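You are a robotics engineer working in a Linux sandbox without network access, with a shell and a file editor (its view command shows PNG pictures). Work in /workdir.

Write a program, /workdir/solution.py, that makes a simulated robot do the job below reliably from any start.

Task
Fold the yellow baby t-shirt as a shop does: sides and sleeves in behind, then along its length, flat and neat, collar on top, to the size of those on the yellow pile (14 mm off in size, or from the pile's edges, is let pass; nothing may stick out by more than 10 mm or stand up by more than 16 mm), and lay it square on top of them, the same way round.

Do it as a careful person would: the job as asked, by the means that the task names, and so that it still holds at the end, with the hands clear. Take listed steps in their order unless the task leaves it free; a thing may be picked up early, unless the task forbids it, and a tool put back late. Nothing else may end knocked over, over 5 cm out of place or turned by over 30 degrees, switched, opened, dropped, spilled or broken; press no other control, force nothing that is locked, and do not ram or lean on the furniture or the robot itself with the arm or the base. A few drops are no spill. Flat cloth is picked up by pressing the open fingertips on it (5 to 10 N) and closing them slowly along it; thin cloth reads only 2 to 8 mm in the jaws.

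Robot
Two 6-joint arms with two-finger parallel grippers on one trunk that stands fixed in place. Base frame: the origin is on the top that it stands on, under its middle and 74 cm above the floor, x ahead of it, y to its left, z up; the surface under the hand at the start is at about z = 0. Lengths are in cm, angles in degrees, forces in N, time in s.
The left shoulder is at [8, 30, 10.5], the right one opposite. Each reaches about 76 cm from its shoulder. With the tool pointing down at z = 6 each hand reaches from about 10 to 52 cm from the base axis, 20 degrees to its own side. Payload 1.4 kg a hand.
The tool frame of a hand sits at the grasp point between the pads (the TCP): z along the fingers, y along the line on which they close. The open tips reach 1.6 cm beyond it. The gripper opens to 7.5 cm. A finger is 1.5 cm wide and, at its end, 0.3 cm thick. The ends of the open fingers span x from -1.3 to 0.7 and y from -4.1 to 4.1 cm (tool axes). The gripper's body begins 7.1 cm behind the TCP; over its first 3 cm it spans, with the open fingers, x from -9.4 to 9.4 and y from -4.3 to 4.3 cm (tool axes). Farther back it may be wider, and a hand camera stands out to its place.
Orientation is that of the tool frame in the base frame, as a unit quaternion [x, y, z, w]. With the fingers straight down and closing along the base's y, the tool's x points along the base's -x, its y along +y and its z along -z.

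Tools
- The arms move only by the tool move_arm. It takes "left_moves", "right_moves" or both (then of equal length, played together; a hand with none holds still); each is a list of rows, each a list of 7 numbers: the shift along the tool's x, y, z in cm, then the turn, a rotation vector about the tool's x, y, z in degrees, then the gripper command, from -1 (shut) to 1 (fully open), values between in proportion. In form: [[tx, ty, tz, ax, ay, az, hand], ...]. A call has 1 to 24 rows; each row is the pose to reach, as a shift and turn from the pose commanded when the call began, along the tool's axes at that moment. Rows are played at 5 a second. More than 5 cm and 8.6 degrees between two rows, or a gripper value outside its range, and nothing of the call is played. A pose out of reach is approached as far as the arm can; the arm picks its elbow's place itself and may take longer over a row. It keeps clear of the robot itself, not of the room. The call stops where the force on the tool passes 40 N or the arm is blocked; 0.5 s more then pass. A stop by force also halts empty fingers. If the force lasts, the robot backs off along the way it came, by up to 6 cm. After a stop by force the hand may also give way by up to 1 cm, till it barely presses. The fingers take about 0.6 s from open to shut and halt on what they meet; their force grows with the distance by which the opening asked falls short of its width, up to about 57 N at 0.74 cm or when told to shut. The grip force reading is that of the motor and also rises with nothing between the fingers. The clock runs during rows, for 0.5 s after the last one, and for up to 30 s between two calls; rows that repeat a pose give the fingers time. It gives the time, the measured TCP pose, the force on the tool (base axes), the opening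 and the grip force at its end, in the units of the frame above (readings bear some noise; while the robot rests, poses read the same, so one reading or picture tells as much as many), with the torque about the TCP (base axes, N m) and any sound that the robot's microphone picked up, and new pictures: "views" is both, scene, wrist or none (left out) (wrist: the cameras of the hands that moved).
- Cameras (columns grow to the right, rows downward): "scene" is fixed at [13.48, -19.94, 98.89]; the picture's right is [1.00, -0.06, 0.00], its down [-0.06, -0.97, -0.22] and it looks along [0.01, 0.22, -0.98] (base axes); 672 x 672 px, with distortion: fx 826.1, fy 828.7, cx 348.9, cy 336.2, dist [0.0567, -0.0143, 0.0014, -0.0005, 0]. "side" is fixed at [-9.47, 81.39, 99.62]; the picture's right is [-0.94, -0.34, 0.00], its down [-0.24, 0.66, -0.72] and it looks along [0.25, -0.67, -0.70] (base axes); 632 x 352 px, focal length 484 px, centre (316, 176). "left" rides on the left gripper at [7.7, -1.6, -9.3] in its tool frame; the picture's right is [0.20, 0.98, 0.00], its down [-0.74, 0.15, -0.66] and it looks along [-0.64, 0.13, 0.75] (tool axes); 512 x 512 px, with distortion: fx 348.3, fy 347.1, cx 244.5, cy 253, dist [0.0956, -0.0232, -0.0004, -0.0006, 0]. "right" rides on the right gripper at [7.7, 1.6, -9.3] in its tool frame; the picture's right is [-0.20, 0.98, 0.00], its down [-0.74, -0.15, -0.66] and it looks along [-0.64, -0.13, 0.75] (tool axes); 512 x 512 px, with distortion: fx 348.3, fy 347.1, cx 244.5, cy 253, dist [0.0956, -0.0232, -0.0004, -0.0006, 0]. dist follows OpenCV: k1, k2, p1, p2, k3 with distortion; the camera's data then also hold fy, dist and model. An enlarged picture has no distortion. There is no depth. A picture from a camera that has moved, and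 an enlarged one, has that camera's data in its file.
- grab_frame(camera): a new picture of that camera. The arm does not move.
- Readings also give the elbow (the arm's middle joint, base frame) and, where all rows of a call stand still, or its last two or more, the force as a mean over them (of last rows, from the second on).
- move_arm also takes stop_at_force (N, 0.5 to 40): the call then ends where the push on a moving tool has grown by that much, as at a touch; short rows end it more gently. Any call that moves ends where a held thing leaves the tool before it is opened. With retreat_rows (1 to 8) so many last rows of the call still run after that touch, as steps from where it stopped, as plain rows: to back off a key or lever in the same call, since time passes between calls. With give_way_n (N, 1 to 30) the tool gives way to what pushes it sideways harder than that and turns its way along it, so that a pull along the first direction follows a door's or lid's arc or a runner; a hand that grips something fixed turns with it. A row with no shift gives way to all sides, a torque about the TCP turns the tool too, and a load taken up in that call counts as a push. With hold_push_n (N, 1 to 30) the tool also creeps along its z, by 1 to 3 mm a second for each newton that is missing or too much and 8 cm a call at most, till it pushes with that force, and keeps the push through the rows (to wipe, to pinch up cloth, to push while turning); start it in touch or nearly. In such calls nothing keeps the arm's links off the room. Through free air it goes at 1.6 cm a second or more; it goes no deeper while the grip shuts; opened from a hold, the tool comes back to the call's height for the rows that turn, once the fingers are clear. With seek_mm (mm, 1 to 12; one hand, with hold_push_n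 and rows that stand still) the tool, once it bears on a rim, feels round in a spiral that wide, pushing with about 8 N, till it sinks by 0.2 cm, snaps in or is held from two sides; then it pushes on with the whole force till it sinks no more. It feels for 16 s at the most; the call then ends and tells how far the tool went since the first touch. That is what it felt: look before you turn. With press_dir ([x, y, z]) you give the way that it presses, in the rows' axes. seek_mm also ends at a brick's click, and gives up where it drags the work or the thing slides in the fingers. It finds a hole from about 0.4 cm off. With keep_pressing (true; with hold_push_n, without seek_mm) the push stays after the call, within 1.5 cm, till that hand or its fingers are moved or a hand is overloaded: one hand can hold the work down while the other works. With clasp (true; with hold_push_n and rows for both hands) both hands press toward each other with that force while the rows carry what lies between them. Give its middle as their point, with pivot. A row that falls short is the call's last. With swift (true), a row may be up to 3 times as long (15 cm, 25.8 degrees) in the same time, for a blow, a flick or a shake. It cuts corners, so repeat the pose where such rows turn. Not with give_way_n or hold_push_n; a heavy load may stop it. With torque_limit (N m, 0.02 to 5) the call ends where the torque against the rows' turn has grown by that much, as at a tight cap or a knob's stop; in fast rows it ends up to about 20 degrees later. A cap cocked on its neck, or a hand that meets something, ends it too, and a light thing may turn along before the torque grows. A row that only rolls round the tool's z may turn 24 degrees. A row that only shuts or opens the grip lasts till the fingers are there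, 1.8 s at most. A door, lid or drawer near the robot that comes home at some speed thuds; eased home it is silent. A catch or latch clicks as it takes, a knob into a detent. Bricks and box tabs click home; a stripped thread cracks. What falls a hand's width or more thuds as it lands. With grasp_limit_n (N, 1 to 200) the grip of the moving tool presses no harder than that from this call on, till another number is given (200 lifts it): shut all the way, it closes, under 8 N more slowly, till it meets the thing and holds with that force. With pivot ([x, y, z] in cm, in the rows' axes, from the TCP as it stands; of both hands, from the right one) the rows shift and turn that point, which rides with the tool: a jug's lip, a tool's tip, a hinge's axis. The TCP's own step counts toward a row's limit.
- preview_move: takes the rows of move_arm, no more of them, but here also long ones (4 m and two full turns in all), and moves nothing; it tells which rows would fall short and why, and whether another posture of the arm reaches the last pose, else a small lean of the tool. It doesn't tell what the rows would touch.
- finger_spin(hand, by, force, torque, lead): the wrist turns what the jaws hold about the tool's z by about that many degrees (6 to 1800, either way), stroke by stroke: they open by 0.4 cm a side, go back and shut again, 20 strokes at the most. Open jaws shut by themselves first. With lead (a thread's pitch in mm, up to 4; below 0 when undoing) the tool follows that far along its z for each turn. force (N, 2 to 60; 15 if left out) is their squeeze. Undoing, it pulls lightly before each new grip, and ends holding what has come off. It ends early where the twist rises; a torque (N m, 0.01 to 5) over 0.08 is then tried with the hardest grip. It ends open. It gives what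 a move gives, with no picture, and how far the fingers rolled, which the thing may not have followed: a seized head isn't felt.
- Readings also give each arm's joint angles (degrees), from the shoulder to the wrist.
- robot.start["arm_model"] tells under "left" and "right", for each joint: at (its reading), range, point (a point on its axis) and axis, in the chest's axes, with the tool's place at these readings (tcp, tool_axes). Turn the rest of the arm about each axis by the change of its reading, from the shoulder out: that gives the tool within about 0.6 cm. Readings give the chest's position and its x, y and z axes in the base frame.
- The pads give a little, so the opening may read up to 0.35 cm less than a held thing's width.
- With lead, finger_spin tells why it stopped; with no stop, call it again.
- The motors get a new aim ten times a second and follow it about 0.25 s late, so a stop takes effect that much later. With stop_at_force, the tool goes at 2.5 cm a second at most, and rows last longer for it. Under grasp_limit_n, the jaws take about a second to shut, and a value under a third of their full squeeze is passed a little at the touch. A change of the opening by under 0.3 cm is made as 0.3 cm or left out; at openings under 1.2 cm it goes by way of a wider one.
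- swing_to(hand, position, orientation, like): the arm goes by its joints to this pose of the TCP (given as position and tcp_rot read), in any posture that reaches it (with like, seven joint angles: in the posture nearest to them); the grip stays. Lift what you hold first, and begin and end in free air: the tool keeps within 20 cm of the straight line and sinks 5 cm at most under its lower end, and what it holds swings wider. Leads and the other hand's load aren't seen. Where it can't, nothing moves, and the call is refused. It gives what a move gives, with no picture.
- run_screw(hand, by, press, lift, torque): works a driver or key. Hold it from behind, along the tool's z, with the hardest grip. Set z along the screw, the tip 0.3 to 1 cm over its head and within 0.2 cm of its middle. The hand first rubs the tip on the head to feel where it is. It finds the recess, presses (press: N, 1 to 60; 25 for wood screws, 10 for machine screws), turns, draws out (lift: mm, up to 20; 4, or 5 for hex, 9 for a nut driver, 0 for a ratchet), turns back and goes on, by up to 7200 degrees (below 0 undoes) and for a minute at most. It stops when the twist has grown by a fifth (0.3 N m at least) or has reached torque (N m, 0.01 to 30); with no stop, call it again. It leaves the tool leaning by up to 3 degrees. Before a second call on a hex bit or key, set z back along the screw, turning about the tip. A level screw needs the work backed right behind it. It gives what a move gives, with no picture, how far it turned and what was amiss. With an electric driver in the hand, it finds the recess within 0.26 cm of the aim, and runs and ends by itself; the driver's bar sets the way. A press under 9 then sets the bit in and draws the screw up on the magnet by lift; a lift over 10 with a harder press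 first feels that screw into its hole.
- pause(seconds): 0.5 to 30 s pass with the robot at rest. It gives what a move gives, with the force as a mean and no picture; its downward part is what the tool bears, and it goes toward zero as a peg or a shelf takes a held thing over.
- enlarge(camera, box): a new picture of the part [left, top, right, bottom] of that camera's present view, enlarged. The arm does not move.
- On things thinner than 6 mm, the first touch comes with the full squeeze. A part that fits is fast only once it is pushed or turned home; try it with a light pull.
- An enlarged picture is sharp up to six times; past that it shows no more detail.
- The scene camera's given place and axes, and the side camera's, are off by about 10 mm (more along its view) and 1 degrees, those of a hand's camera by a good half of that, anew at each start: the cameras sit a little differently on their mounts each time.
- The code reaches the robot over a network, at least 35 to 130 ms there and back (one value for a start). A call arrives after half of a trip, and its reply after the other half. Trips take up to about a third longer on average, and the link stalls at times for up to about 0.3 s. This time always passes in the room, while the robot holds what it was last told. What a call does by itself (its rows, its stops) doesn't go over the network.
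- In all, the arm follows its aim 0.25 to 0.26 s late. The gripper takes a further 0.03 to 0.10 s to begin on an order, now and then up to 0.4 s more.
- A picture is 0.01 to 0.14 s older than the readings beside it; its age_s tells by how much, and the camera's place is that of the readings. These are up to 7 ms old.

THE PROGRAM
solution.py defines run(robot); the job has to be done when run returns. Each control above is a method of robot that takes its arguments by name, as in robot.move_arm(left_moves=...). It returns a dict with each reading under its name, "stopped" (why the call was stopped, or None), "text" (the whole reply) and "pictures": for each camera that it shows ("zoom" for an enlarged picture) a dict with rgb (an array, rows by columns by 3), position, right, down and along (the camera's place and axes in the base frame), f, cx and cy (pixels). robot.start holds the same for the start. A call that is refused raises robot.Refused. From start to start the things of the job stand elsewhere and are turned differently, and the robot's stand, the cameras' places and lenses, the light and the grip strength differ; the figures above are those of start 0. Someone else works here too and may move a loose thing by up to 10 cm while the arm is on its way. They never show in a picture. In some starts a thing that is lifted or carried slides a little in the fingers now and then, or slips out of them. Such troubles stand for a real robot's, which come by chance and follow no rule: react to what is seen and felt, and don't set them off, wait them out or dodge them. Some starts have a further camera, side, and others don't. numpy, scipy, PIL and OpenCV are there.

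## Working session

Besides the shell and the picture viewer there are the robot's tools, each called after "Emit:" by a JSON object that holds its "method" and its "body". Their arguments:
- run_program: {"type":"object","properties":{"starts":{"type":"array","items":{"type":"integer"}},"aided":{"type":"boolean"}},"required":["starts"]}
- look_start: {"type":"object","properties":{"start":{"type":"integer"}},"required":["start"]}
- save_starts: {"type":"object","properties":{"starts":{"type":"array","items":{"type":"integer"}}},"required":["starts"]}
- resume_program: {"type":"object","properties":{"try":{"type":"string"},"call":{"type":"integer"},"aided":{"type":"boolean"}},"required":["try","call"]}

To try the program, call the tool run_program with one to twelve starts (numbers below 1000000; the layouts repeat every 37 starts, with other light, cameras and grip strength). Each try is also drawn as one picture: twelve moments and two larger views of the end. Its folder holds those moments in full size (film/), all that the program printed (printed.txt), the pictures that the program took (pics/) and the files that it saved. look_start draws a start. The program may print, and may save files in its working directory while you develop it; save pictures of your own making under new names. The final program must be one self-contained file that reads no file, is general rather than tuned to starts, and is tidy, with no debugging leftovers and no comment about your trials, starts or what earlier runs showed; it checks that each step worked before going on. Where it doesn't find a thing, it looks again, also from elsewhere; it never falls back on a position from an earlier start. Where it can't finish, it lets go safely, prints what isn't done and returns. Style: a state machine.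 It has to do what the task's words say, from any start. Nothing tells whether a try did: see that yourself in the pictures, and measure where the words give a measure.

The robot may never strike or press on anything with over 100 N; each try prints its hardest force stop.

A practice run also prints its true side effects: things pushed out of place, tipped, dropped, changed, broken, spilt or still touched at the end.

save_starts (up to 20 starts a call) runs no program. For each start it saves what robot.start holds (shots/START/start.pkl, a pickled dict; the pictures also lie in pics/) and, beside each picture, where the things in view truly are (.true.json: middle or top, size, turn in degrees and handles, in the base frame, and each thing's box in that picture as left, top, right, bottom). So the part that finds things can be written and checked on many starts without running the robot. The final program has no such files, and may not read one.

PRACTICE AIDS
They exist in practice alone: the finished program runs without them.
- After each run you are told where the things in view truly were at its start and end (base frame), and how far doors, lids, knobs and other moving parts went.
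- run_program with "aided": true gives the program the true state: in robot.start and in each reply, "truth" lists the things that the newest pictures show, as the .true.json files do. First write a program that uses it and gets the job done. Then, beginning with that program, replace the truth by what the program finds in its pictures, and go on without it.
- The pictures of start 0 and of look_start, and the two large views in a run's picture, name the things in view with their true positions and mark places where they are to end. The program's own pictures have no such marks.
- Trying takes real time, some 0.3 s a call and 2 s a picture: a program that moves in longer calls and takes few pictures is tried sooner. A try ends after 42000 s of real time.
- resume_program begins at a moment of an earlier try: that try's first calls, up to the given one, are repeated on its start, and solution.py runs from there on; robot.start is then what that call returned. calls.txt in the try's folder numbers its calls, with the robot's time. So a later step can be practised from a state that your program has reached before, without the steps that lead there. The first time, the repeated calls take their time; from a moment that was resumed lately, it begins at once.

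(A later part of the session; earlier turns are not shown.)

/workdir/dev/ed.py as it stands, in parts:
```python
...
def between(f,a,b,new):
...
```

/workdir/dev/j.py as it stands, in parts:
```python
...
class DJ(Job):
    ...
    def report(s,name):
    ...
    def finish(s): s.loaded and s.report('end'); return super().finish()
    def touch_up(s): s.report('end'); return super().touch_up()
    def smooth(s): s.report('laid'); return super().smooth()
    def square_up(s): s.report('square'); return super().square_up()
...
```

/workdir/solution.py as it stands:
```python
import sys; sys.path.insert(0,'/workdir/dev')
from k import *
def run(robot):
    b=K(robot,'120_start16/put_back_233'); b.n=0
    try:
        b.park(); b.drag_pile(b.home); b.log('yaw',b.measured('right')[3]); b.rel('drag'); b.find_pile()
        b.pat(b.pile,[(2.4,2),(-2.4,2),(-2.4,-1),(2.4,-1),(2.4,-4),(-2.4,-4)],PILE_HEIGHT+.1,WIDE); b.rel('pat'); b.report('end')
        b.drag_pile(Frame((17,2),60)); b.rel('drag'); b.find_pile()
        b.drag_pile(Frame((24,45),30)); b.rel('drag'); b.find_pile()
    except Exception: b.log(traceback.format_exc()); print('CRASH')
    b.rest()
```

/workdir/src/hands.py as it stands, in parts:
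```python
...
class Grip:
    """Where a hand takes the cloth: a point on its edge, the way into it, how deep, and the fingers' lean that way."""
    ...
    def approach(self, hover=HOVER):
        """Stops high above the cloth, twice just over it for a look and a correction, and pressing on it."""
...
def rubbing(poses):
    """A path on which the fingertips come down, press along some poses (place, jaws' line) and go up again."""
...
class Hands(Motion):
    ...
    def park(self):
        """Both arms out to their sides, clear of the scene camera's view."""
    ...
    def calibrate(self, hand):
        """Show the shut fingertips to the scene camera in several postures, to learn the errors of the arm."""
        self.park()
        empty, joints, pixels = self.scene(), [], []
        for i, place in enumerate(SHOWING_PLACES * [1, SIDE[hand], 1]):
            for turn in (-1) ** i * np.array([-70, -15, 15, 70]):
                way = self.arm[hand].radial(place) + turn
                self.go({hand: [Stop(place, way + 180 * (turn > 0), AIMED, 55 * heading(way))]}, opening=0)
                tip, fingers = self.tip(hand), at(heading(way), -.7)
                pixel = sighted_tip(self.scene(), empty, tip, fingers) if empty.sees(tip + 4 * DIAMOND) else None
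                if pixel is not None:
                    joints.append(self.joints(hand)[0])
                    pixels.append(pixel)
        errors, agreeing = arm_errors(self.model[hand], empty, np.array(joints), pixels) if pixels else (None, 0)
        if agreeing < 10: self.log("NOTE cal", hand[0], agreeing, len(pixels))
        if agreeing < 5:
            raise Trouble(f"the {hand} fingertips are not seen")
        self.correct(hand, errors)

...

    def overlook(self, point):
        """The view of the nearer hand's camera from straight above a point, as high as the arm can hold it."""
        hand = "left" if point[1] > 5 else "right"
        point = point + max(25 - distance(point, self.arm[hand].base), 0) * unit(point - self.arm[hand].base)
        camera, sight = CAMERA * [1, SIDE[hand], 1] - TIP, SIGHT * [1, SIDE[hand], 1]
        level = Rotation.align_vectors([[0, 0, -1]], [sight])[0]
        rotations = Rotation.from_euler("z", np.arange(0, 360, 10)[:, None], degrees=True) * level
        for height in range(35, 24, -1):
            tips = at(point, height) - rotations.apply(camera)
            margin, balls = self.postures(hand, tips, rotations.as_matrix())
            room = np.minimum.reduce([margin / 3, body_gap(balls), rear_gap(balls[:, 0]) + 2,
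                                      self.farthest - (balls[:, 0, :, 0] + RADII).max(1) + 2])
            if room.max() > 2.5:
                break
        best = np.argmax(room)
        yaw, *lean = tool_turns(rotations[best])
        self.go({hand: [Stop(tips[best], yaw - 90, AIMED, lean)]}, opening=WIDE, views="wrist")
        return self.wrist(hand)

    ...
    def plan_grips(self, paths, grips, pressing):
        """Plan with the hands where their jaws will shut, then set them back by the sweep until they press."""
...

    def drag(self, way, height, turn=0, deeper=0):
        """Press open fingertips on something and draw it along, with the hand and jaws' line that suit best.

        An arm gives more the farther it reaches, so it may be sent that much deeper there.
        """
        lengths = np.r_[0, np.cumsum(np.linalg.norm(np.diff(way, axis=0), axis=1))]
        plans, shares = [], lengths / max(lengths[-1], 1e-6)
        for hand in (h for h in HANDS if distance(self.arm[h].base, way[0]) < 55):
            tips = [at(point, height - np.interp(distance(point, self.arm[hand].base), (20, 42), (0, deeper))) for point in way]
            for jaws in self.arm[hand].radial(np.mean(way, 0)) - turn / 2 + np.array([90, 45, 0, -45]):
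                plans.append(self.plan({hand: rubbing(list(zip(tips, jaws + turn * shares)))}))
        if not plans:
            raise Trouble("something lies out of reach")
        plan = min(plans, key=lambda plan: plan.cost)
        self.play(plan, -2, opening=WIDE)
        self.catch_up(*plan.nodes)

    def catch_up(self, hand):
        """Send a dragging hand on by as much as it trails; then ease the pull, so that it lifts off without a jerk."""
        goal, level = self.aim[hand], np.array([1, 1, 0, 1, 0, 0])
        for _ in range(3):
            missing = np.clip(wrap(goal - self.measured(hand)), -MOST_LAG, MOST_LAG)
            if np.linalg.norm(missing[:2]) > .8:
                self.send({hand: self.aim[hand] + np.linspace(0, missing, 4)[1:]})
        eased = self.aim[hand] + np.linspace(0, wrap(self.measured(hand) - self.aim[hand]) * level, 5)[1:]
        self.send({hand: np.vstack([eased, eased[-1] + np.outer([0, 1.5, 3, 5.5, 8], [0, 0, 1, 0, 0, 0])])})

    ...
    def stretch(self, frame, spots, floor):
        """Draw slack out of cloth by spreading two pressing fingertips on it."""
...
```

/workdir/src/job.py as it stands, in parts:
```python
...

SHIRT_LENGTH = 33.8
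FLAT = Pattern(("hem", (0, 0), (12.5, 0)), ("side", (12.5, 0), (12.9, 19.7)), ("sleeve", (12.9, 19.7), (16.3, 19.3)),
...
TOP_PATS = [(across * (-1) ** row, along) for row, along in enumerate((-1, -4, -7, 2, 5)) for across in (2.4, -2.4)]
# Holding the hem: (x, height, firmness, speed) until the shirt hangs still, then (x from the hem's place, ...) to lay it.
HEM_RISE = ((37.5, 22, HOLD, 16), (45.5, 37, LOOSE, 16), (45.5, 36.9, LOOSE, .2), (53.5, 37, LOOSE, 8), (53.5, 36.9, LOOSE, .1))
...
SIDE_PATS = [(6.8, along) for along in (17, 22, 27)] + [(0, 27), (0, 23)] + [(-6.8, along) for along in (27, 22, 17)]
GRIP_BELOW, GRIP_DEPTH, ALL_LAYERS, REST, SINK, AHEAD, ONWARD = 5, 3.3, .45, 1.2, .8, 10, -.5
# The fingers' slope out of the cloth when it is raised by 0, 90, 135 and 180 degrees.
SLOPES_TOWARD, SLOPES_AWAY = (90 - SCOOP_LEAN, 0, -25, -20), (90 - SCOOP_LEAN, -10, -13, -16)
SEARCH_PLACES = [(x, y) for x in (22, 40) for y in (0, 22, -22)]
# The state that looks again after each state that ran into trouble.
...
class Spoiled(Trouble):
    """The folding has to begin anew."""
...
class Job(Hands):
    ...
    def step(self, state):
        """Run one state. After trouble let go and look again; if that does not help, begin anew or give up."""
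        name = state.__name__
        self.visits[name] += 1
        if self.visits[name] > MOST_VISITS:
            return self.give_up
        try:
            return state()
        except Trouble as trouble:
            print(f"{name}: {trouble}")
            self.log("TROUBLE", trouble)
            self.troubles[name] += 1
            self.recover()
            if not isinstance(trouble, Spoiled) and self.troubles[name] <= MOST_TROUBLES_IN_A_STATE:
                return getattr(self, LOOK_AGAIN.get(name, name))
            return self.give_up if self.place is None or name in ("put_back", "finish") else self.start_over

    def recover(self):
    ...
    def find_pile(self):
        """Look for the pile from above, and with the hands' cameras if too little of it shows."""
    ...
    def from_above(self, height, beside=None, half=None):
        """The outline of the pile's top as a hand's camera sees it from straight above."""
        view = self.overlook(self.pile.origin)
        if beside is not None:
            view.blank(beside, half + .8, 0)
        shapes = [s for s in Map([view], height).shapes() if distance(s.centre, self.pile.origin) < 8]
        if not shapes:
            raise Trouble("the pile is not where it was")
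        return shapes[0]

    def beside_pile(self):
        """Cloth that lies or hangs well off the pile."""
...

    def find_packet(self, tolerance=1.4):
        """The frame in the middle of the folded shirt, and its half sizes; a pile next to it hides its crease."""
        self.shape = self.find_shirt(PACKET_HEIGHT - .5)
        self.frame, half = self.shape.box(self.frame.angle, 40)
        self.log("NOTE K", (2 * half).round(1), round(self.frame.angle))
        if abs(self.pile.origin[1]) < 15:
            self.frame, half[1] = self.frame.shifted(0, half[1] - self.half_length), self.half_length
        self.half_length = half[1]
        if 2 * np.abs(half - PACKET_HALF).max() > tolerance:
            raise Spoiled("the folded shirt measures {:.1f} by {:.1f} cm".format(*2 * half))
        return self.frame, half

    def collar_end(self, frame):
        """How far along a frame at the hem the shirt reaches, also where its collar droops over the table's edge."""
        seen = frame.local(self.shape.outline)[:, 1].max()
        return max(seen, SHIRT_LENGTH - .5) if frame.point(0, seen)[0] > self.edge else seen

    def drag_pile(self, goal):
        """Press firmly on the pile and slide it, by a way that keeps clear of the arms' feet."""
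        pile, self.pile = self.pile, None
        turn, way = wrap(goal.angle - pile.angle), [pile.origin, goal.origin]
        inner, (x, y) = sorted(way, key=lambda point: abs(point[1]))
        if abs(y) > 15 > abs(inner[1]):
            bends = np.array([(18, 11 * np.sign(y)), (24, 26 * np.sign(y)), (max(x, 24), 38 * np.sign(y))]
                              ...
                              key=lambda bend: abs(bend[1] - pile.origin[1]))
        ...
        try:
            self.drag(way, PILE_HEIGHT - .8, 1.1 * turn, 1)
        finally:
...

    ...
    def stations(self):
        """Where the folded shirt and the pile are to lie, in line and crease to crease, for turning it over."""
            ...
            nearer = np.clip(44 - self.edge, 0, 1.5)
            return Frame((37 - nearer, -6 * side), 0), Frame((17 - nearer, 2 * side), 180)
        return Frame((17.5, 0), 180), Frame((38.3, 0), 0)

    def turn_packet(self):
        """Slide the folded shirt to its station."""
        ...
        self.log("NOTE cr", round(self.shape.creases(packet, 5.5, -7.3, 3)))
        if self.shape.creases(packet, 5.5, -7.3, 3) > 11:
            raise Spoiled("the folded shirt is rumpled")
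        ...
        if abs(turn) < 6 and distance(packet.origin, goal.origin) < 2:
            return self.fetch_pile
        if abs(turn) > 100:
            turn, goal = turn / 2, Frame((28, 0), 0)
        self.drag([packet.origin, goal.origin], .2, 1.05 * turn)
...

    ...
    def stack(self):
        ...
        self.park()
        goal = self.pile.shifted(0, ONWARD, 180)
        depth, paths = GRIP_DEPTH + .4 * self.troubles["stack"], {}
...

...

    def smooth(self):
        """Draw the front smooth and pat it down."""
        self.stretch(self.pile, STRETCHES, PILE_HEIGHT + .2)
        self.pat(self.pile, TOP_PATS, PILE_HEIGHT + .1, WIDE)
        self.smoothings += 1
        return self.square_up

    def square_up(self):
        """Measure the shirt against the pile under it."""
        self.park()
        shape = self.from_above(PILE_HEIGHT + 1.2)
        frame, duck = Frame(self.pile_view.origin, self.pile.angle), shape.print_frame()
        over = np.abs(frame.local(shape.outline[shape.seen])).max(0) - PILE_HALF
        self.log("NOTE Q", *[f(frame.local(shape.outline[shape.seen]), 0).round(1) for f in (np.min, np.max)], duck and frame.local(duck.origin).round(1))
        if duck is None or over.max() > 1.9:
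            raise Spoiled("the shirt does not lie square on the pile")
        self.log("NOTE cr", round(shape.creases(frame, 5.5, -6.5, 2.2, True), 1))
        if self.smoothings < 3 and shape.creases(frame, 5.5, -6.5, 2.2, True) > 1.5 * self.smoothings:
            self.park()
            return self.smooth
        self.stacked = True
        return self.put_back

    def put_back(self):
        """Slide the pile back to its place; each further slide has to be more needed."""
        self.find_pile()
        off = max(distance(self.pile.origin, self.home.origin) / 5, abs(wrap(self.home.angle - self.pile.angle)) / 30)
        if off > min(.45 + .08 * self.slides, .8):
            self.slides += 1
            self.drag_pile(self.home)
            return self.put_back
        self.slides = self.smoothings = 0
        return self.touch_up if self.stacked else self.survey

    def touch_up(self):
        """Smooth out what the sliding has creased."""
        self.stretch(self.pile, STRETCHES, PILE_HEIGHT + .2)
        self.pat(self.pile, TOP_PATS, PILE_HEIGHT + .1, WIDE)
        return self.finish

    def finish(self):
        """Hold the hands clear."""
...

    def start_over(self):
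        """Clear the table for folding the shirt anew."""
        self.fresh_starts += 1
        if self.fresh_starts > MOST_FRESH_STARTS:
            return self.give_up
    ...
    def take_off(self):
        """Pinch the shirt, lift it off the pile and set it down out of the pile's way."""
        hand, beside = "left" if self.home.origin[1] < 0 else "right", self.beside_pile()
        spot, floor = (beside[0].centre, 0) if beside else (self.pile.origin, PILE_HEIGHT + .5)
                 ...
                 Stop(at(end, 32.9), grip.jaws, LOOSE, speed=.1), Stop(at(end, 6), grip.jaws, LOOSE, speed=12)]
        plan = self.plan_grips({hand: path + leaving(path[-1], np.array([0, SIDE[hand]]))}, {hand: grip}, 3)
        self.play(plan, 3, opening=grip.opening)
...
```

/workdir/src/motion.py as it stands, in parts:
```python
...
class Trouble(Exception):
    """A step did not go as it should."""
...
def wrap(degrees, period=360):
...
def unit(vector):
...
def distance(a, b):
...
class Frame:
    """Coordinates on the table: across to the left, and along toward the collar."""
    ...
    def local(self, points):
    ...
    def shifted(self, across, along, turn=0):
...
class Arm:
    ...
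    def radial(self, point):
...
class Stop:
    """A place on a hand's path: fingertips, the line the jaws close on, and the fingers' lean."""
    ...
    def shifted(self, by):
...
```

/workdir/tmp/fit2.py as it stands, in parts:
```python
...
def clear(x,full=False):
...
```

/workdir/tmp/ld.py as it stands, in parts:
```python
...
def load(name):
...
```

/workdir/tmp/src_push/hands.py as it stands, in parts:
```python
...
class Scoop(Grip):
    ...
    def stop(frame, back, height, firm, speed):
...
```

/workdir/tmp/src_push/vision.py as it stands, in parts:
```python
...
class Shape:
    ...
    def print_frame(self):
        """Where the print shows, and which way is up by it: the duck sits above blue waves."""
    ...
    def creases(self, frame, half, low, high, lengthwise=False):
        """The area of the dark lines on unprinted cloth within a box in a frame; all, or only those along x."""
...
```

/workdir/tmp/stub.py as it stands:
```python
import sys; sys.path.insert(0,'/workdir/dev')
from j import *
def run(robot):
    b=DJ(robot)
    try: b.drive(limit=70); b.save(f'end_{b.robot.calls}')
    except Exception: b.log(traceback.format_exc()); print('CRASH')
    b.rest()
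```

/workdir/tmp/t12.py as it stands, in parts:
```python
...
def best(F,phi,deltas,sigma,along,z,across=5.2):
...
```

```bash
cd /workdir && cat runs/129_start16/log.txt | grep -v 'plan cost' | sed -E 's/t=[0-9]+ w=[0-9]+ //' | cut -c1-170
```

```text
  #234 |r [ 15.2 -50.   14.2] d=[ 0.2 -0.   0.2] [-36.   9. -10.] o=7.45 f=3.4
  #236 |r [ 26.1 -20.3   7.2] d=[2.8 2.6 2. ] [-35.   0.   0.] o=7.38 f=13.1
  #237 |r [ 24.1 -23.    7.2] d=[3.7 2.4 2. ] [-34.   0.   0.] o=7.38 f=14.8
  #238 |r [ 23.7 -23.1   7.2] d=[4.1 2.1 2. ] [-34.   0.   0.] o=7.38 f=13.0
  #239 |r [ 23.7 -22.9  13.1] d=[ 0.   0.1 -0.1] [-35.   0.   0.] o=7.45 f=-1.4
yaw -34.50171682832086
REL drag pile [25.0, -21.4] 25 | mid -0.5,-0.9 n -3.6,7.3 c -7.8,-8.6 6.3,-8.4 -9.1,5.9 8.3,6.1 z 9.0 | low -0.5,0.2 0.2,0.9
  #241 |r [ 14.8 -50.1  14. ] d=[-0.2 -0.1 -0. ] [-66.   9.  -2.] o=7.45 f=-0.9
PILE [ 25.  -20.9] 28 ([25.0, -21.4, 5.0], 25.0)
  #245 |r [ 22.6 -25.   10.4] d=[-0.  -0.1 -0.2] [28.  0.  0.] o=7.45 f=-3.5
REL pat pile [25.0, -21.4] 25 | mid -0.5,-0.9 n -3.5,7.4 c -7.8,-8.6 6.3,-8.4 -9.4,5.9 8.4,6.0 z 8.9 | low -0.5,0.2 0.2,0.9
  #247 |r [ 15.1 -50.2  14.1] d=[ 0.1 -0.2  0.1] [24.  9. -2.] o=7.45 f=1.4
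NOTE end top 8.9 mid [-0.5 -0.9] neck [-3.5  7.4] c [6.3,-8.4] [-7.8,-8.6] [-9.4,5.9] [8.4,6.0] P [0.5 0.2] 3 [-0.5,0.2] [0.2,0.9]
  #250 |r [16.5 -0.9  7.2] d=[-0.4 -4.1  2.6] [73.  0.  0.] o=7.43 f=10.4
  #251 |r [16.7  3.4  7.2] d=[-0.6 -3.8  2.7] [73.  0.  0.] o=7.45 f=8.0
  #252 |r [16.8  3.3 12.5] d=[ 0.1 -0.  -0. ] [74.  0.  0.] o=7.45 f=-3.2
REL drag pile [17.6, 2.1] 55 | mid -0.2,-0.7 n -2.6,7.8 c -7.7,-8.4 6.6,-8.3 -8.7,6.7 8.7,6.1 z 8.8 | low -0.9,-0.0 -0.2,0.5
  #254 |r [ 15.  -50.4  14. ] d=[-0.  -0.4 -0. ] [24.  9. -2.] o=7.45 f=1.7
PILE [17.5  1.9] 55
  #258 |l [23.8 44.9  6.5] d=[-0.2 -1.3  1.5] [327.   0.   0.] o=7.43 f=13.2
  #259 |l [23.9 46.3  6.5] d=[-0.4 -1.2  1.5] [327.   0.   0.] o=7.43 f=12.7
  #260 |l [23.9 46.1 12.9] d=[-0.  -0.2 -0.1] [327.   0.   0.] o=7.45 f=-3.4
REL drag pile [23.5, 45.0] 29 | mid -0.1,-0.6 n -2.7,8.0 c -7.7,-8.5 6.7,-8.3 -8.7,6.7 8.8,6.2 z 8.9 | low -0.8,-0.1 -0.2,0.5
  #262 |l [15.2 49.9 13.9] d=[ 0.2 -0.1 -0.1] [321.   1.   2.] o=7.45 f=-1.4
  #265 |l [25.6 42.7 19.7] d=[-0.1  0.   0. ] [528.  28.  -1.] o=7.45 f=-1.1
OVER [25. 41.] [27.4 42.9 32. ]
  #266 |l [23.5 45.8 19.8] d=[0.1 0.1 0.1] [538.  28.   4.] o=7.45 f=-1.2
OVER [24. 45.] [25.3 46.2 32. ]
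  #267 |l [15.1 50.2 14.3] d=[0.1 0.2 0.3] [546.   1.   2.] o=7.45 f=0.8
PILE [23.5 45.7] 27 ([23.5, 45.0, 5.0], 29.0)
  #269 |l [40.  30.2 16.1] d=[-0.   0.2  0.1] [360.  14.  -0.] o=7.45 f=-5.1 |r [ 40.1 -30.   16.1] d=[0.1 0.  0.1] [ 0. 14. -0.] o=7.45 f=-3.2
```

```bash
cd /workdir && for r in runs/11[678]_* runs/120_*; do if grep -q 'NOTE Q' $r/log.txt; then echo "$(basename $r | sed 's/_start/:/') $(grep 'NOTE K' $r/log.txt | tail -1 | cut -c8-19) $(grep 'NOTE Q' $r/log.txt | tail -1 | cut -c6-) $(grep 'NOTE square' $r/log.txt | tail -1 | cut -c13- | sed 's/ [pP] .*//; s/neck.*c /c /')"; fi; done | sed -E 's/ +/ /g'
```

```text
116:0 [17.2 16.8] Q [-10. -9.] [7.9 8.7] [-0.7 -4.5] top 8.9 mid [-0.3 -1. ] c [-7.6,-8.1] [-10.0,5.1] [7.6,6.7] [6.3,-8.7]
116:20 [16.7 18. ] Q [-8.8 -7.9] [7.8 9.7] [ 0.1 -4.3] top 8.9 mid [-0.3 0. ] c [-7.1,-7.2] [-8.7,6.8] [7.9,7.9] [6.8,-7.0]
116:22 [16.2 19.2] Q [-8.2 -9.5] [8. 8.4] [-1.5 -5.3] top 9.1 mid [ 0.4 -1.8] c [7.2,-8.8] [-6.7,-9.0] [-6.5,7.0] [7.8,6.1]
116:23 [16. 17.6] Q [-8.7 -8.6] [7.8 9.4] [-0.9 -3.8] top 8.9 mid [ 0.3 -0.5] c [-6.8,-8.0] [-6.7,7.5] [8.5,6.7] [7.3,-8.2]
116:26 [16.9 18.5] Q [-8.1 -8.2] [8.5 8.8] [ 0.1 -4.9] top 9.1 mid [ 0.1 -0.9] c [6.9,-7.9] [-6.9,-7.9] [-7.1,7.5] [8.6,6.6]
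116:28 [15.1 17.8] Q [-8.5 -8.4] [7.5 9.9] [ 0.2 -3.4] top 9.4 mid [ 0.1 -0.7] c [7.3,-7.9] [-6.5,-8.4] [-4.6,9.4] [6.6,8.4]
116:33 [17. 18.] 18 Q [-10. -8.6] [7.6 8.9] [-1. -4.3] top 9.2 mid [ 0.1 -1. ] c [7.1,-8.7] [-7.0,-8.1] [-6.5,7.3] [9.5,5.6]
117:10 [15.1 17.6] Q [-7.9 -9.3] [8.3 7.8] [-0.2 -5.7] top 8.9 mid [ 0.3 -0.9] c [6.8,-8.3] [-6.1,-8.8] [-7.0,6.4] [7.0,6.5]
117:29 [16.3 18.1] Q [-8.1 -8.4] [8. 8.2] [-0.9 -4.4] top 9.8 mid [ 0.1 -0.6] c [6.9,-7.7] [-7.1,-8.2] [-7.4,6.5] [7.7,6.4]
117:5 [16.6 18. ] Q [-8.4 -8.8] [8.5 8.9] [ 0.4 -4.5] top 9.1 mid [ 0.4 -0.7] c [7.3,-8.0] [-5.9,-8.7] [-8.0,5.9] [8.8,6.7]
118:14 [16.3 17.9] Q [-7.1 -9.8] [11.1 9. ] [ 3.9 -4.9] top 9.2 mid [ 3.6 -2.3] c [-2.1,-9.9] [-3.4,7.5] [7.8,7.8] [11.1,-7.5]
118:21 [16.5 18.4] Q [-8.4 -9.9] [8.5 7.8] [-0.3 -6. ] top 9.6 mid [ 0.1 -1.7] c [7.9,-8.8] [-7.6,-9.4] [-8.0,5.1] [7.6,6.0]
118:25 [16.2 18.2] Q [-8.6 -8.7] [8. 8.9] [ 0.7 -4.9] top 8.8 mid [ 0.2 -0.7] c [6.7,-8.2] [-6.5,-8.3] [-8.3,5.5] [7.2,7.1]
118:3 [15.6 18.4] Q [-8.5 -9.2] [7.4 8.1] [ 0.1 -5.5] top 9.1 mid [-0.6 -1.1] c [-6.8,-9.1] [-7.9,6.2] [6.3,6.9] [7.1,-7.6]
118:32 [16. 18.3] Q [-12.6 -7.9] [7.3 9.1] [-1.5 -4.3] top 9.3 mid [ 0.1 -0.1] c [-6.4,-7.0] [-7.6,7.3] [7.1,6.6] [6.5,-7.7]
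118:9 [16.6 18.6] Q [-9.3 -8.9] [8. 8.1] [-1.2 -5.8] top 9.1 mid [-0.7 -0.8] c [6.9,-8.2] [-7.3,-7.8] [-8.7,6.5] [5.8,7.1]
120:16 [16.5 18.3] Q [-8.9 -8.5] [8.3 8.7] [-0.9 -4.5] top 9.0 mid [ 0.1 -0.4] c [-7.4,-8.0] [-8.4,6.7] [8.5,6.3] [7.0,-7.9]
120:32 [17.4 17.5] Q [-9. -8.3] [8.4 8.7] [-1.5 -4.8] top 9.1 mid [-0.6 -0.4] c [6.9,-7.9] [-7.9,-7.8] [-8.4,7.2] [8.1,6.7]
120:35 [16.3 18.1] Q [-8.1 -9. ] [9. 7.8] [ 0.2 -5. ] top 9.2 mid [ 0.9 -0.9] c [8.8,-8.1] [-6.4,-8.4] [-6.8,6.4] [9.5,6.7]
120:36 [16.4 17.3] Q [-9.1 -8.8] [8.2 9.7] [-0.8 -3.2] top 8.7 mid [ 0.2 -0.6] c [-8.0,-8.4] [-7.8,7.8] [7.7,7.2] [8.4,-8.4]
```

```bash
cd /workdir && grep -n -A16 'def box\|def creases' src/vision.py | cut -c1-170; grep -n -A14 'def shapes' src/vision.py | cut -c1-170; cat tmp/d21.py; cat tmp/ld.py
```

```text
285:    def box(self, angle, spread):
286-        """The middle and the half sizes of the tightest box round the cloth, turned up to spread from an angle."""
287-        frames = [Frame(self.centre, angle + turn) for turn in np.arange(-spread, spread + .1, .5)]
288-        low, high = np.percentile([frame.local(self.outline) for frame in frames], (2, 98), axis=1)
289-        best = np.argmin((np.maximum(high - low - 2 * PILE_HALF + 2.5, 0) ** 2).sum(1))
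290-        outline = frames[best].local(self.outline)
291-        return frames[best].shifted(*(outline.min(0) + outline.max(0)) / 2), np.ptp(outline, axis=0) / 2
292-
293-    def top(self):
294-        """The top of a stack, without the sides that the camera sees below it."""
295-        eye = self.map.view.position
296-        foot = GRID + (eye[:2] - GRID) * (self.map.height - 1) / (eye[2] - 1)
297-        mask = self.mask & look_up(self.mask | self.hidden, foot)
298-        return Shape(mask, self.map) if mask.sum() > .3 * self.mask.sum() else self
299-
300-    def print_frame(self):
301-        """Where the print shows, and which way is up by it: the duck sits above blue waves."""
--
316:    def creases(self, frame, half, low, high, lengthwise=False):
317-        """The area of the dark lines on unprinted cloth within a box in a frame; all, or only those along x."""
318-        red, green, blue = np.log(self.map.rgb + np.float32(4)).transpose(2, 0, 1)
319-        kernel = np.ones((1, 7), np.uint8) if lengthwise else disc(.7)
320-        dark = cv2.morphologyEx(cv2.GaussianBlur((red + green) / 2, (0, 0), .8), cv2.MORPH_BLACKHAT, kernel) > .08
321-        plain = shrunk(self.mask & (green - blue > .6 * np.median((green - blue)[self.mask])), .8)
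322-        across, along = np.moveaxis(frame.local(GRID), -1, 0)
323-        return (dark & plain & (np.abs(across) < half) & (along > low) & (along < high)).sum() * CELL ** 2
324-
325-    def straight_run(self, start, step, longest=10):
326-        """How far the outline goes on straight from one of its points."""
327-        points = np.take(self.outline, start + step * np.arange(2, 4 * longest + 1), axis=0, mode="wrap")
328-        for count in range(4, len(points)):
329-            if np.abs((points[:count] - points[0]) @ heading(bearing(points[count] - points[0]) + 90)).max() > .5:
330-                break
331-        return (count + 2) / 4
332-
234:    def shapes(self):
235-        """The pieces of yellow cloth, largest first; a print on them counts as cloth."""
236-        cloth = grown(shrunk(self.labels == CLOTH, .2), .2)
237-        plain = grown(shrunk((self.labels == TABLE) & ~grown(cloth, .2), .4), .6)
238-        if not cloth.any():
239-            return []
240-        plain |= self.rgb.max(2) < .6 * np.median(self.rgb.max(2)[cloth])
241-        parts, count = ndimage.label(~plain & ~cloth)
242-        small = np.bincount(parts.ravel()) * CELL ** 2 < 70
243-        prints = small[parts] & shrunk(grown(cloth, 4), 4)
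244-        parts, count = ndimage.label(ndimage.binary_fill_holes(cloth | grown(shrunk(prints, .2), .4) & ~plain))
245-        areas = np.bincount(parts.ravel()) * CELL ** 2
246-        return [Shape(parts == i, self) for i in np.argsort(-areas[1:]) + 1 if areas[i] > 60]
247-
248-
from ld import *
L=[(24,52,196),(34,40,215),(29,42,154),(19,54,185),(19,50,193),(23,52,179),(16,50,180),(29,27,148),(31,40,177),(28,50,166),(34,40,174),(24,41,161),(26,36,203),(32,39,202),(25,31,163),(30,32,155),(25,32,190),(27,45,203),(23,45,149),(25,26,165),(27,32,197),(21,52,173),(26,30,188)]
R=[(22,-26,1),(23,-32,23),(24,-22,330),(25,-27,16),(24,-22,29),(31,-23,36),(24,-18,341),(27,-27,339),(31,-24,326),(30,-31,38),(30,-24,351),(26,-34,28),(31,-31,332),(25,-28,21)]
for name,homes in (('120_start35/put_back_230',L),('120_start16/put_back_233',R)):
  for h in homes:
    b=load(name); b.find_pile=b.park; b.home=Frame(h[:2],h[2]); b.report=lambda n:b.park(); out=[]
    P=[]; op=b.play
    def play(p,*a,**k): P.append(p); op(p,*a,**k)
    b.play=play
    for st in (b.put_back,b.touch_up):
        P.clear()
        try: st(); b.park()
        except Trouble as e: out.append('T')
        out.append(f'{max(p.cost for p in P):.0f} {max(p.clash for p in P):.1f}')
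    print(*h,':',*out,end=' | ')
import sys; sys.path.insert(0,'/workdir/dev')
from fake import *
class Halt(Exception): pass
def load(name):
    k=int(name.split('start')[1].split('/')[0].split('_')[0]); r=Fake(k); b=DJ(r,name); r.r=dict(b.reading,stopped=None,text=''); return b
def nodes(p,every=1):
    for h,n in p.nodes.items(): print(h,f'cost {p.cost:.0f} clash {p.clash:.1f}',*[str(x.round().astype(int).tolist()).replace(' ','') for x in n[::every]])
```

```bash
cd /workdir && cat > tmp/e34.py <<'E'
import sys; sys.path.insert(0,'/workdir/dev'); from ed import *
between(H,'    def drag(','    def catch_up','''    def drag(self, way, height, turn=0, deeper=0, jaws=None):
        """Press open fingertips on something and draw it along, with the hand and jaws' line that suit best.

        An arm gives more the farther it reaches, so it may be sent that much deeper there.
        """
        lengths = np.r_[0, np.cumsum(np.linalg.norm(np.diff(way, axis=0), axis=1))]
        plans, shares = [], lengths / max(lengths[-1], 1e-6)
        for hand in (h for h in HANDS if distance(self.arm[h].base, way[0]) < 55):
            tips = [at(point, height - np.interp(distance(point, self.arm[hand].base), (20, 42), (0, deeper))) for point in way]
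            line = self.arm[hand].radial(np.mean(way, 0)) - turn / 2 if jaws is None else jaws
            for stray in (90, 45, 0, -45):
                plan = self.plan({hand: rubbing(list(zip(tips, line + stray + turn * shares)))})
                plans.append((plan.cost + (jaws is not None) * abs(stray) / 5, plan))
        if not plans:
            raise Trouble("something lies out of reach")
        _, plan = min(plans, key=lambda choice: choice[0])
        self.play(plan, -2, opening=WIDE)
        self.catch_up(*plan.nodes)

''')
sub(J,'self.drag(way, PILE_HEIGHT - .8, 1.1 * turn, 1)','self.drag(way, PILE_HEIGHT - .8, 1.1 * turn, 1, pile.angle + 90 if self.loaded else None)')
sub(J,'Frame((17 - nearer, 2 * side), 180)','Frame((17 - nearer, side), 180)')
sub(J,'if self.shape.creases(packet, 5.5, -7.3, 3) > 11:','if self.shape.creases(packet, 5.5, -7.3, 3) > 11 + 3 * self.fresh_starts:')
sub(J,'AHEAD, ONWARD = 5, 3.3, .45, 1.2, .8, 10, -.5','AHEAD = 5, 3.3, .45, 1.2, .8, 10')
sub(J,'''SEARCH_PLACES =''','''LANDING_DRIFT, SLIDING_DRIFT = np.array([-.15, .4]), .45
SEARCH_PLACES =''')
sub(J,'''# Holding the hem''','''MIDDLE_PATS = [(1.6, 2), (-1.6, 2), (-1.6, -1), (1.6, -1), (1.6, -3.5), (-1.6, -3.5)]
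# Holding the hem''')
sub(J,'goal = self.pile.shifted(0, ONWARD, 180)','goal = self.pile.shifted(*self.allowance() - LANDING_DRIFT, 180)')
sub(J,'''    def turn_packet(self):''','''    def allowance(self):
        """How far off the pile's middle the shirt has to lie, since sliding the pile back will shift it a little."""
        return -SLIDING_DRIFT * unit(self.pile.local(self.home.origin))

    def turn_packet(self):''')
between(J,'    def smooth(self):','    def finish(self):','''    def smooth(self):
        """Draw the slack out of the front."""
        self.stretch(self.pile, STRETCHES, PILE_HEIGHT + .2)
        self.smoothings += 1
        return self.pat_down

    def pat_down(self):
        """Press the shirt flat on the pile."""
        self.pat(self.pile, MIDDLE_PATS if self.stacked else TOP_PATS, PILE_HEIGHT + .1, WIDE)
        return self.inspect if self.stacked else self.square_up

    def square_up(self):
        """Measure the shirt against the pile as it was seen before."""
        shape = self.from_above(PILE_HEIGHT + 1.2)
        frame, duck = Frame(self.pile_view.origin, self.pile.angle).shifted(*self.allowance()), shape.print_frame()
        outline, slack = frame.local(shape.outline[shape.seen]), .15 * self.fresh_starts
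        beyond = np.array([outline.max(0), -outline.min(0)]) - PILE_HALF
        self.log("NOTE Q", -beyond[1].round(1), beyond[0].round(1), duck and frame.local(duck.origin).round(1))
        if duck is None or beyond.max() > MOST_OVERHANG + slack or np.abs([*beyond, beyond.sum(0)]).max() > TOLERANCE + slack:
            raise Spoiled("the shirt does not lie square on the pile")
        if self.creased(shape, frame):
            return self.smooth
        self.stacked, self.smoothings = True, 1
        return self.put_back

    def put_back(self):
        """Slide the pile back to its place; each further slide has to be more needed."""
        self.find_pile()
        off = max(distance(self.pile.origin, self.home.origin) / 5, abs(wrap(self.home.angle - self.pile.angle)) / 30)
        if off > min(.45 + .08 * self.slides, .8):
            self.slides += 1
            self.drag_pile(self.home)
            return self.put_back
        self.slides = 0
        return self.pat_down if self.stacked else self.survey

    def inspect(self):
        """Make sure that the sliding has left the shirt square and smooth on the pile."""
        shape = self.from_above(PILE_HEIGHT + 1.2)
        frame, half = shape.box(self.pile.angle, 12)
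        self.log("NOTE I", (2 * half).round(1))
        if shape.print_frame() is None or 2 * (half - PILE_HALF).max() > TOLERANCE + 1:
            raise Spoiled("the shirt has slipped on the pile")
        return self.smooth if self.creased(shape, frame) else self.finish

''')
sub(J,'''        view = self.overlook(self.pile.origin)
        if beside is not None:''','''        self.park()
        view = self.overlook(self.pile.origin)
        self.park()
        if beside is not None:''')
sub(J,'''            return self.fetch_pile
        self.park()
''','''            return self.fetch_pile
''')
sub(J,'''    def collar_end(self, frame):''','''    def creased(self, shape, frame):
        """Whether the shirt on the pile is worth smoothing once more."""
        self.log("NOTE cr", round(shape.creases(frame, 5.5, -6.5, 2.2, True), 1))
        return self.smoothings < 3 and shape.creases(frame, 5.5, -6.5, 2.2, True) > 1.5 * self.smoothings

    def collar_end(self, frame):''')
sub(J,'def find_packet(self, tolerance=1.4):','def find_packet(self, tolerance=TOLERANCE):')
sub(J,'SHIRT_LENGTH = 33.8','SHIRT_LENGTH, TOLERANCE, MOST_OVERHANG = 33.8, 1.4, 1')
sub(J,'''        self.fresh_starts += 1
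        if self.fresh_starts >''','''        self.fresh_starts, self.stacked = self.fresh_starts + 1, False
        if self.fresh_starts >''')
between(J,'''        hand, beside = "left" if self.home.origin[1] < 0''','''        plan = self.plan_grips({hand: path + leaving''','''        beside, end = self.beside_pile(), np.array([26, 0])
        if abs(self.pile.origin[1]) < 15:
            end = np.array([max(self.stations()[0].origin[0], 21), -14 * np.sign(self.home.origin[1])])
        spot, floor = (beside[0].centre, 0) if beside else (self.pile.origin, PILE_HEIGHT + .5)
        hand, grip = "left" if spot[1] + end[1] > 0 else "right", Grip(spot, self.pile.left, 1)
        path = [stop.shifted((0, 0, floor)) for stop in grip.approach()]
        path += [Stop(at(point, height), grip.jaws, LOOSE, speed=speed) for point, height, speed in (
            (self.away_from_foot(hand, spot), 33, 12), (end, 33, 12), (end, 32.9, .1), (end, 6, 12))]
''')
sub(H,'''    def overlook(self, point):''','''    def away_from_foot(self, hand, point):
        """The nearest place over which an arm can hold its hand high."""
        base = self.arm[hand].base
        return point + max(25 - distance(point, base), 0) * unit(point - base)

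    def overlook(self, point):''')
sub(H,'point = point + max(25 - distance(point, self.arm[hand].base), 0) * unit(point - self.arm[hand].base)','point = self.away_from_foot(hand, point)')
sub(D,"    def touch_up(s): s.report('end'); return super().touch_up()\n","")
E
python3 tmp/e34.py; cat > tmp/d22.py <<'E'
from ld import *
exec(open('/workdir/tmp/d21.py').read().split('for name')[0])
for name,homes in (('120_start35/put_back_230',L),('120_start16/put_back_233',R))[int(sys.argv[1]):][:1]:
  for h in homes[::1+(len(homes)>15)]:
    b=load(name); b.find_pile=b.park; b.home=Frame(h[:2],h[2]); b.report=lambda n:b.park(); out=[]
    P=[]; op=b.play
    def play(p,*a,**k): P.append(p); op(p,*a,**k)
    b.play=play; b.pinch=lambda g:None; b.beside_pile=lambda:b.park()
    for st in (b.put_back,b.pat_down,lambda:b.overlook(b.pile.origin),b.take_off):
        P.clear()
        try: st(); b.park()
        except Trouble as e: out.append('' if 'still' in str(e) else 'T')
        out.append(f'{max(p.cost for p in P):.0f}')
    print(*h,':',*out,end=' | ')
E
cd tmp/dry && export PYTHONPATH=$PYTHONPATH:/workdir/tmp; (python3 ../d22.py 0 > o0.txt 2>&1 & python3 ../d22.py 1 > o1.txt 2>&1; wait); cat o0.txt o1.txt
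```

```text
24 52 196 : 2 0 2  9 | 29 42 154 : 2 1 2  6 | 19 50 193 : 2 1 1 T 128 | 16 50 180 : 2 2 2 T 361 | 31 40 177 : 2 1 1  3 | 34 40 174 : 2 1 1  3 | 26 36 203 : 2 1 1  3 | 25 31 163 : 2 1 1  2 | 25 32 190 : 2 1 1  3 | 23 45 149 : 2 2 2  7 | 27 32 197 : 2 1 1  3 | 26 30 188 : 2 1 1  2 | 22 -26 1 : 2 2 1  2 | 23 -32 23 : 2 6 1  2 | 24 -22 330 : 3 2 1  3 | 25 -27 16 : 2 1 1  2 | 24 -22 29 : 2 1 1  1 | 31 -23 36 : 2 1 1  1 | 24 -18 341 : 3 2 1  3 | 27 -27 339 : 2 1 1  2 | 31 -24 326 : 3 1 1  3 | 30 -31 38 : 2 1 1  2 | 30 -24 351 : 2 1 1  2 | 26 -34 28 : 2 1 1  3 | 31 -31 332 : 2 1 1  3 | 25 -28 21 : 2 1 1  2 | 
```

```bash
cd /workdir && cat > tmp/e35.py <<'E'
import sys; sys.path.insert(0,'/workdir/dev'); from ed import *
between(J,'''        path += [Stop(at(point, height), grip.jaws, LOOSE, speed=speed) for''','''        plan = self.plan_grips({hand: path + leaving''','''        path += [Stop(at(self.away_from_foot(hand, point), 33), grip.jaws, LOOSE, speed=12) for point in (spot, (spot + end) / 2)]
        path += [Stop(at(end, height), grip.jaws, LOOSE, speed=speed) for height, speed in ((33, 12), (32.9, .1), (6, 12))]
''')
sub(J,'''            if not isinstance(trouble, Spoiled) and self.troubles[name] <= MOST_TROUBLES_IN_A_STATE:
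                return getattr(self, LOOK_AGAIN.get(name, name))
            return self.give_up if self.place is None or name in ("put_back", "finish") else self.start_over
''','''            if isinstance(trouble, Spoiled):
                return self.start_over
            if self.troubles[name] <= MOST_TROUBLES_IN_A_STATE:
                return getattr(self, LOOK_AGAIN.get(name, name))
            return self.give_up if self.place is None or self.stacked or name == "put_back" else self.start_over
''')
E
python3 tmp/e35.py; sed -i 's/limit=70/limit=100/' tmp/stub.py; cd tmp/dry && export PYTHONPATH=$PYTHONPATH:/workdir/tmp; sed -i 's/homes\[::1+(len(homes)>15)\]/homes[3:7]/' ../d22.py; (python3 ../d22.py 0 > o0.txt 2>&1 & python3 ../d13.py 120 'stack|fetch_pile' > o1.txt 2>&1; wait); cat o0.txt; echo; cut -c1-200 o1.txt | tail -30; cd /workdir; cp tmp/stub.py solution.py; cat dev/sum.py
```

```text
19 54 185 : 2 1 2  7 | 19 50 193 : 2 1 1  6 | 23 52 179 : 2 1 2  6 | 16 50 180 : 2 2 2  9 | 
16/fetch_pile_183 > fetch_pile 2 -1.9 | 16/fetch_pile_190 > fetch_pile 2 -1.5 | 16/fetch_pile_197 > stack | 16/stack_198 > check_stack 50 -0.8 | 2/fetch_pile_317 > fetch_pile 2 -1.7 | 2/fetch_pile_322
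import sys,glob,re
for r in sorted(glob.glob(f'/workdir/runs/{sys.argv[1]}*'),key=lambda r:(int(r.split("start")[-1].split("_")[0]),r)):
    o=[]
    for l in open(r+'/log.txt'):
        w=l.split()
        if l.startswith('STATE'): o.append(f'>{w[1][:7]}@{w[3]}')
        elif l.startswith('DETOUR'): m=re.search(r'(left|right) hand.*\(row \d+: ([^;]*)',l); o.append('D:'+(m.group(1)[0]+m.group(2)[-12:] if m else ''))
        elif l.startswith('PINCH') and w[2]!='1': o.append('P'+w[2])
        elif l.startswith('OFFSET') and '-o' in sys.argv: o.append(re.sub(r'\s+',',',l[12:].strip()))
        elif l.startswith('TROUBLE'): o.append('!'+l[8:50].strip())
        elif l.startswith('NOTE'): o.append(l[5:].strip())
        elif re.match(r'\w*Error',l): o.append(l[:100].strip())
    print(r.split('start')[-1],*[x for i,x in enumerate(o) if i==0 or x!=o[i-1]])
```

```bash
cd /workdir; cut -c200-1200 tmp/dry/o1.txt
```

```text
2 > fetch_pile 2 -1.6 | 2/fetch_pile_329 > stack | 2/fetch_pile_334 > stack | 2/stack_335 > check_stack 59 -0.6 | 32/fetch_pile_158 > fetch_pile 2 -1.6 | 32/fetch_pile_163 > fetch_pile 5 -1.4 | 32/fetch_pile_168 > stack | 32/stack_169 > check_stack 54 -0.9 | 35/fetch_pile_186 > fetch_pile 1 -1.6 | 35/fetch_pile_194 > stack | 35/stack_195 > check_stack 34 -0.9 | 36/fetch_pile_175 > fetch_pile 1 -1.2 | 36/fetch_pile_180 > stack | 36/stack_181 > check_stack 30 -1.0 | 
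```

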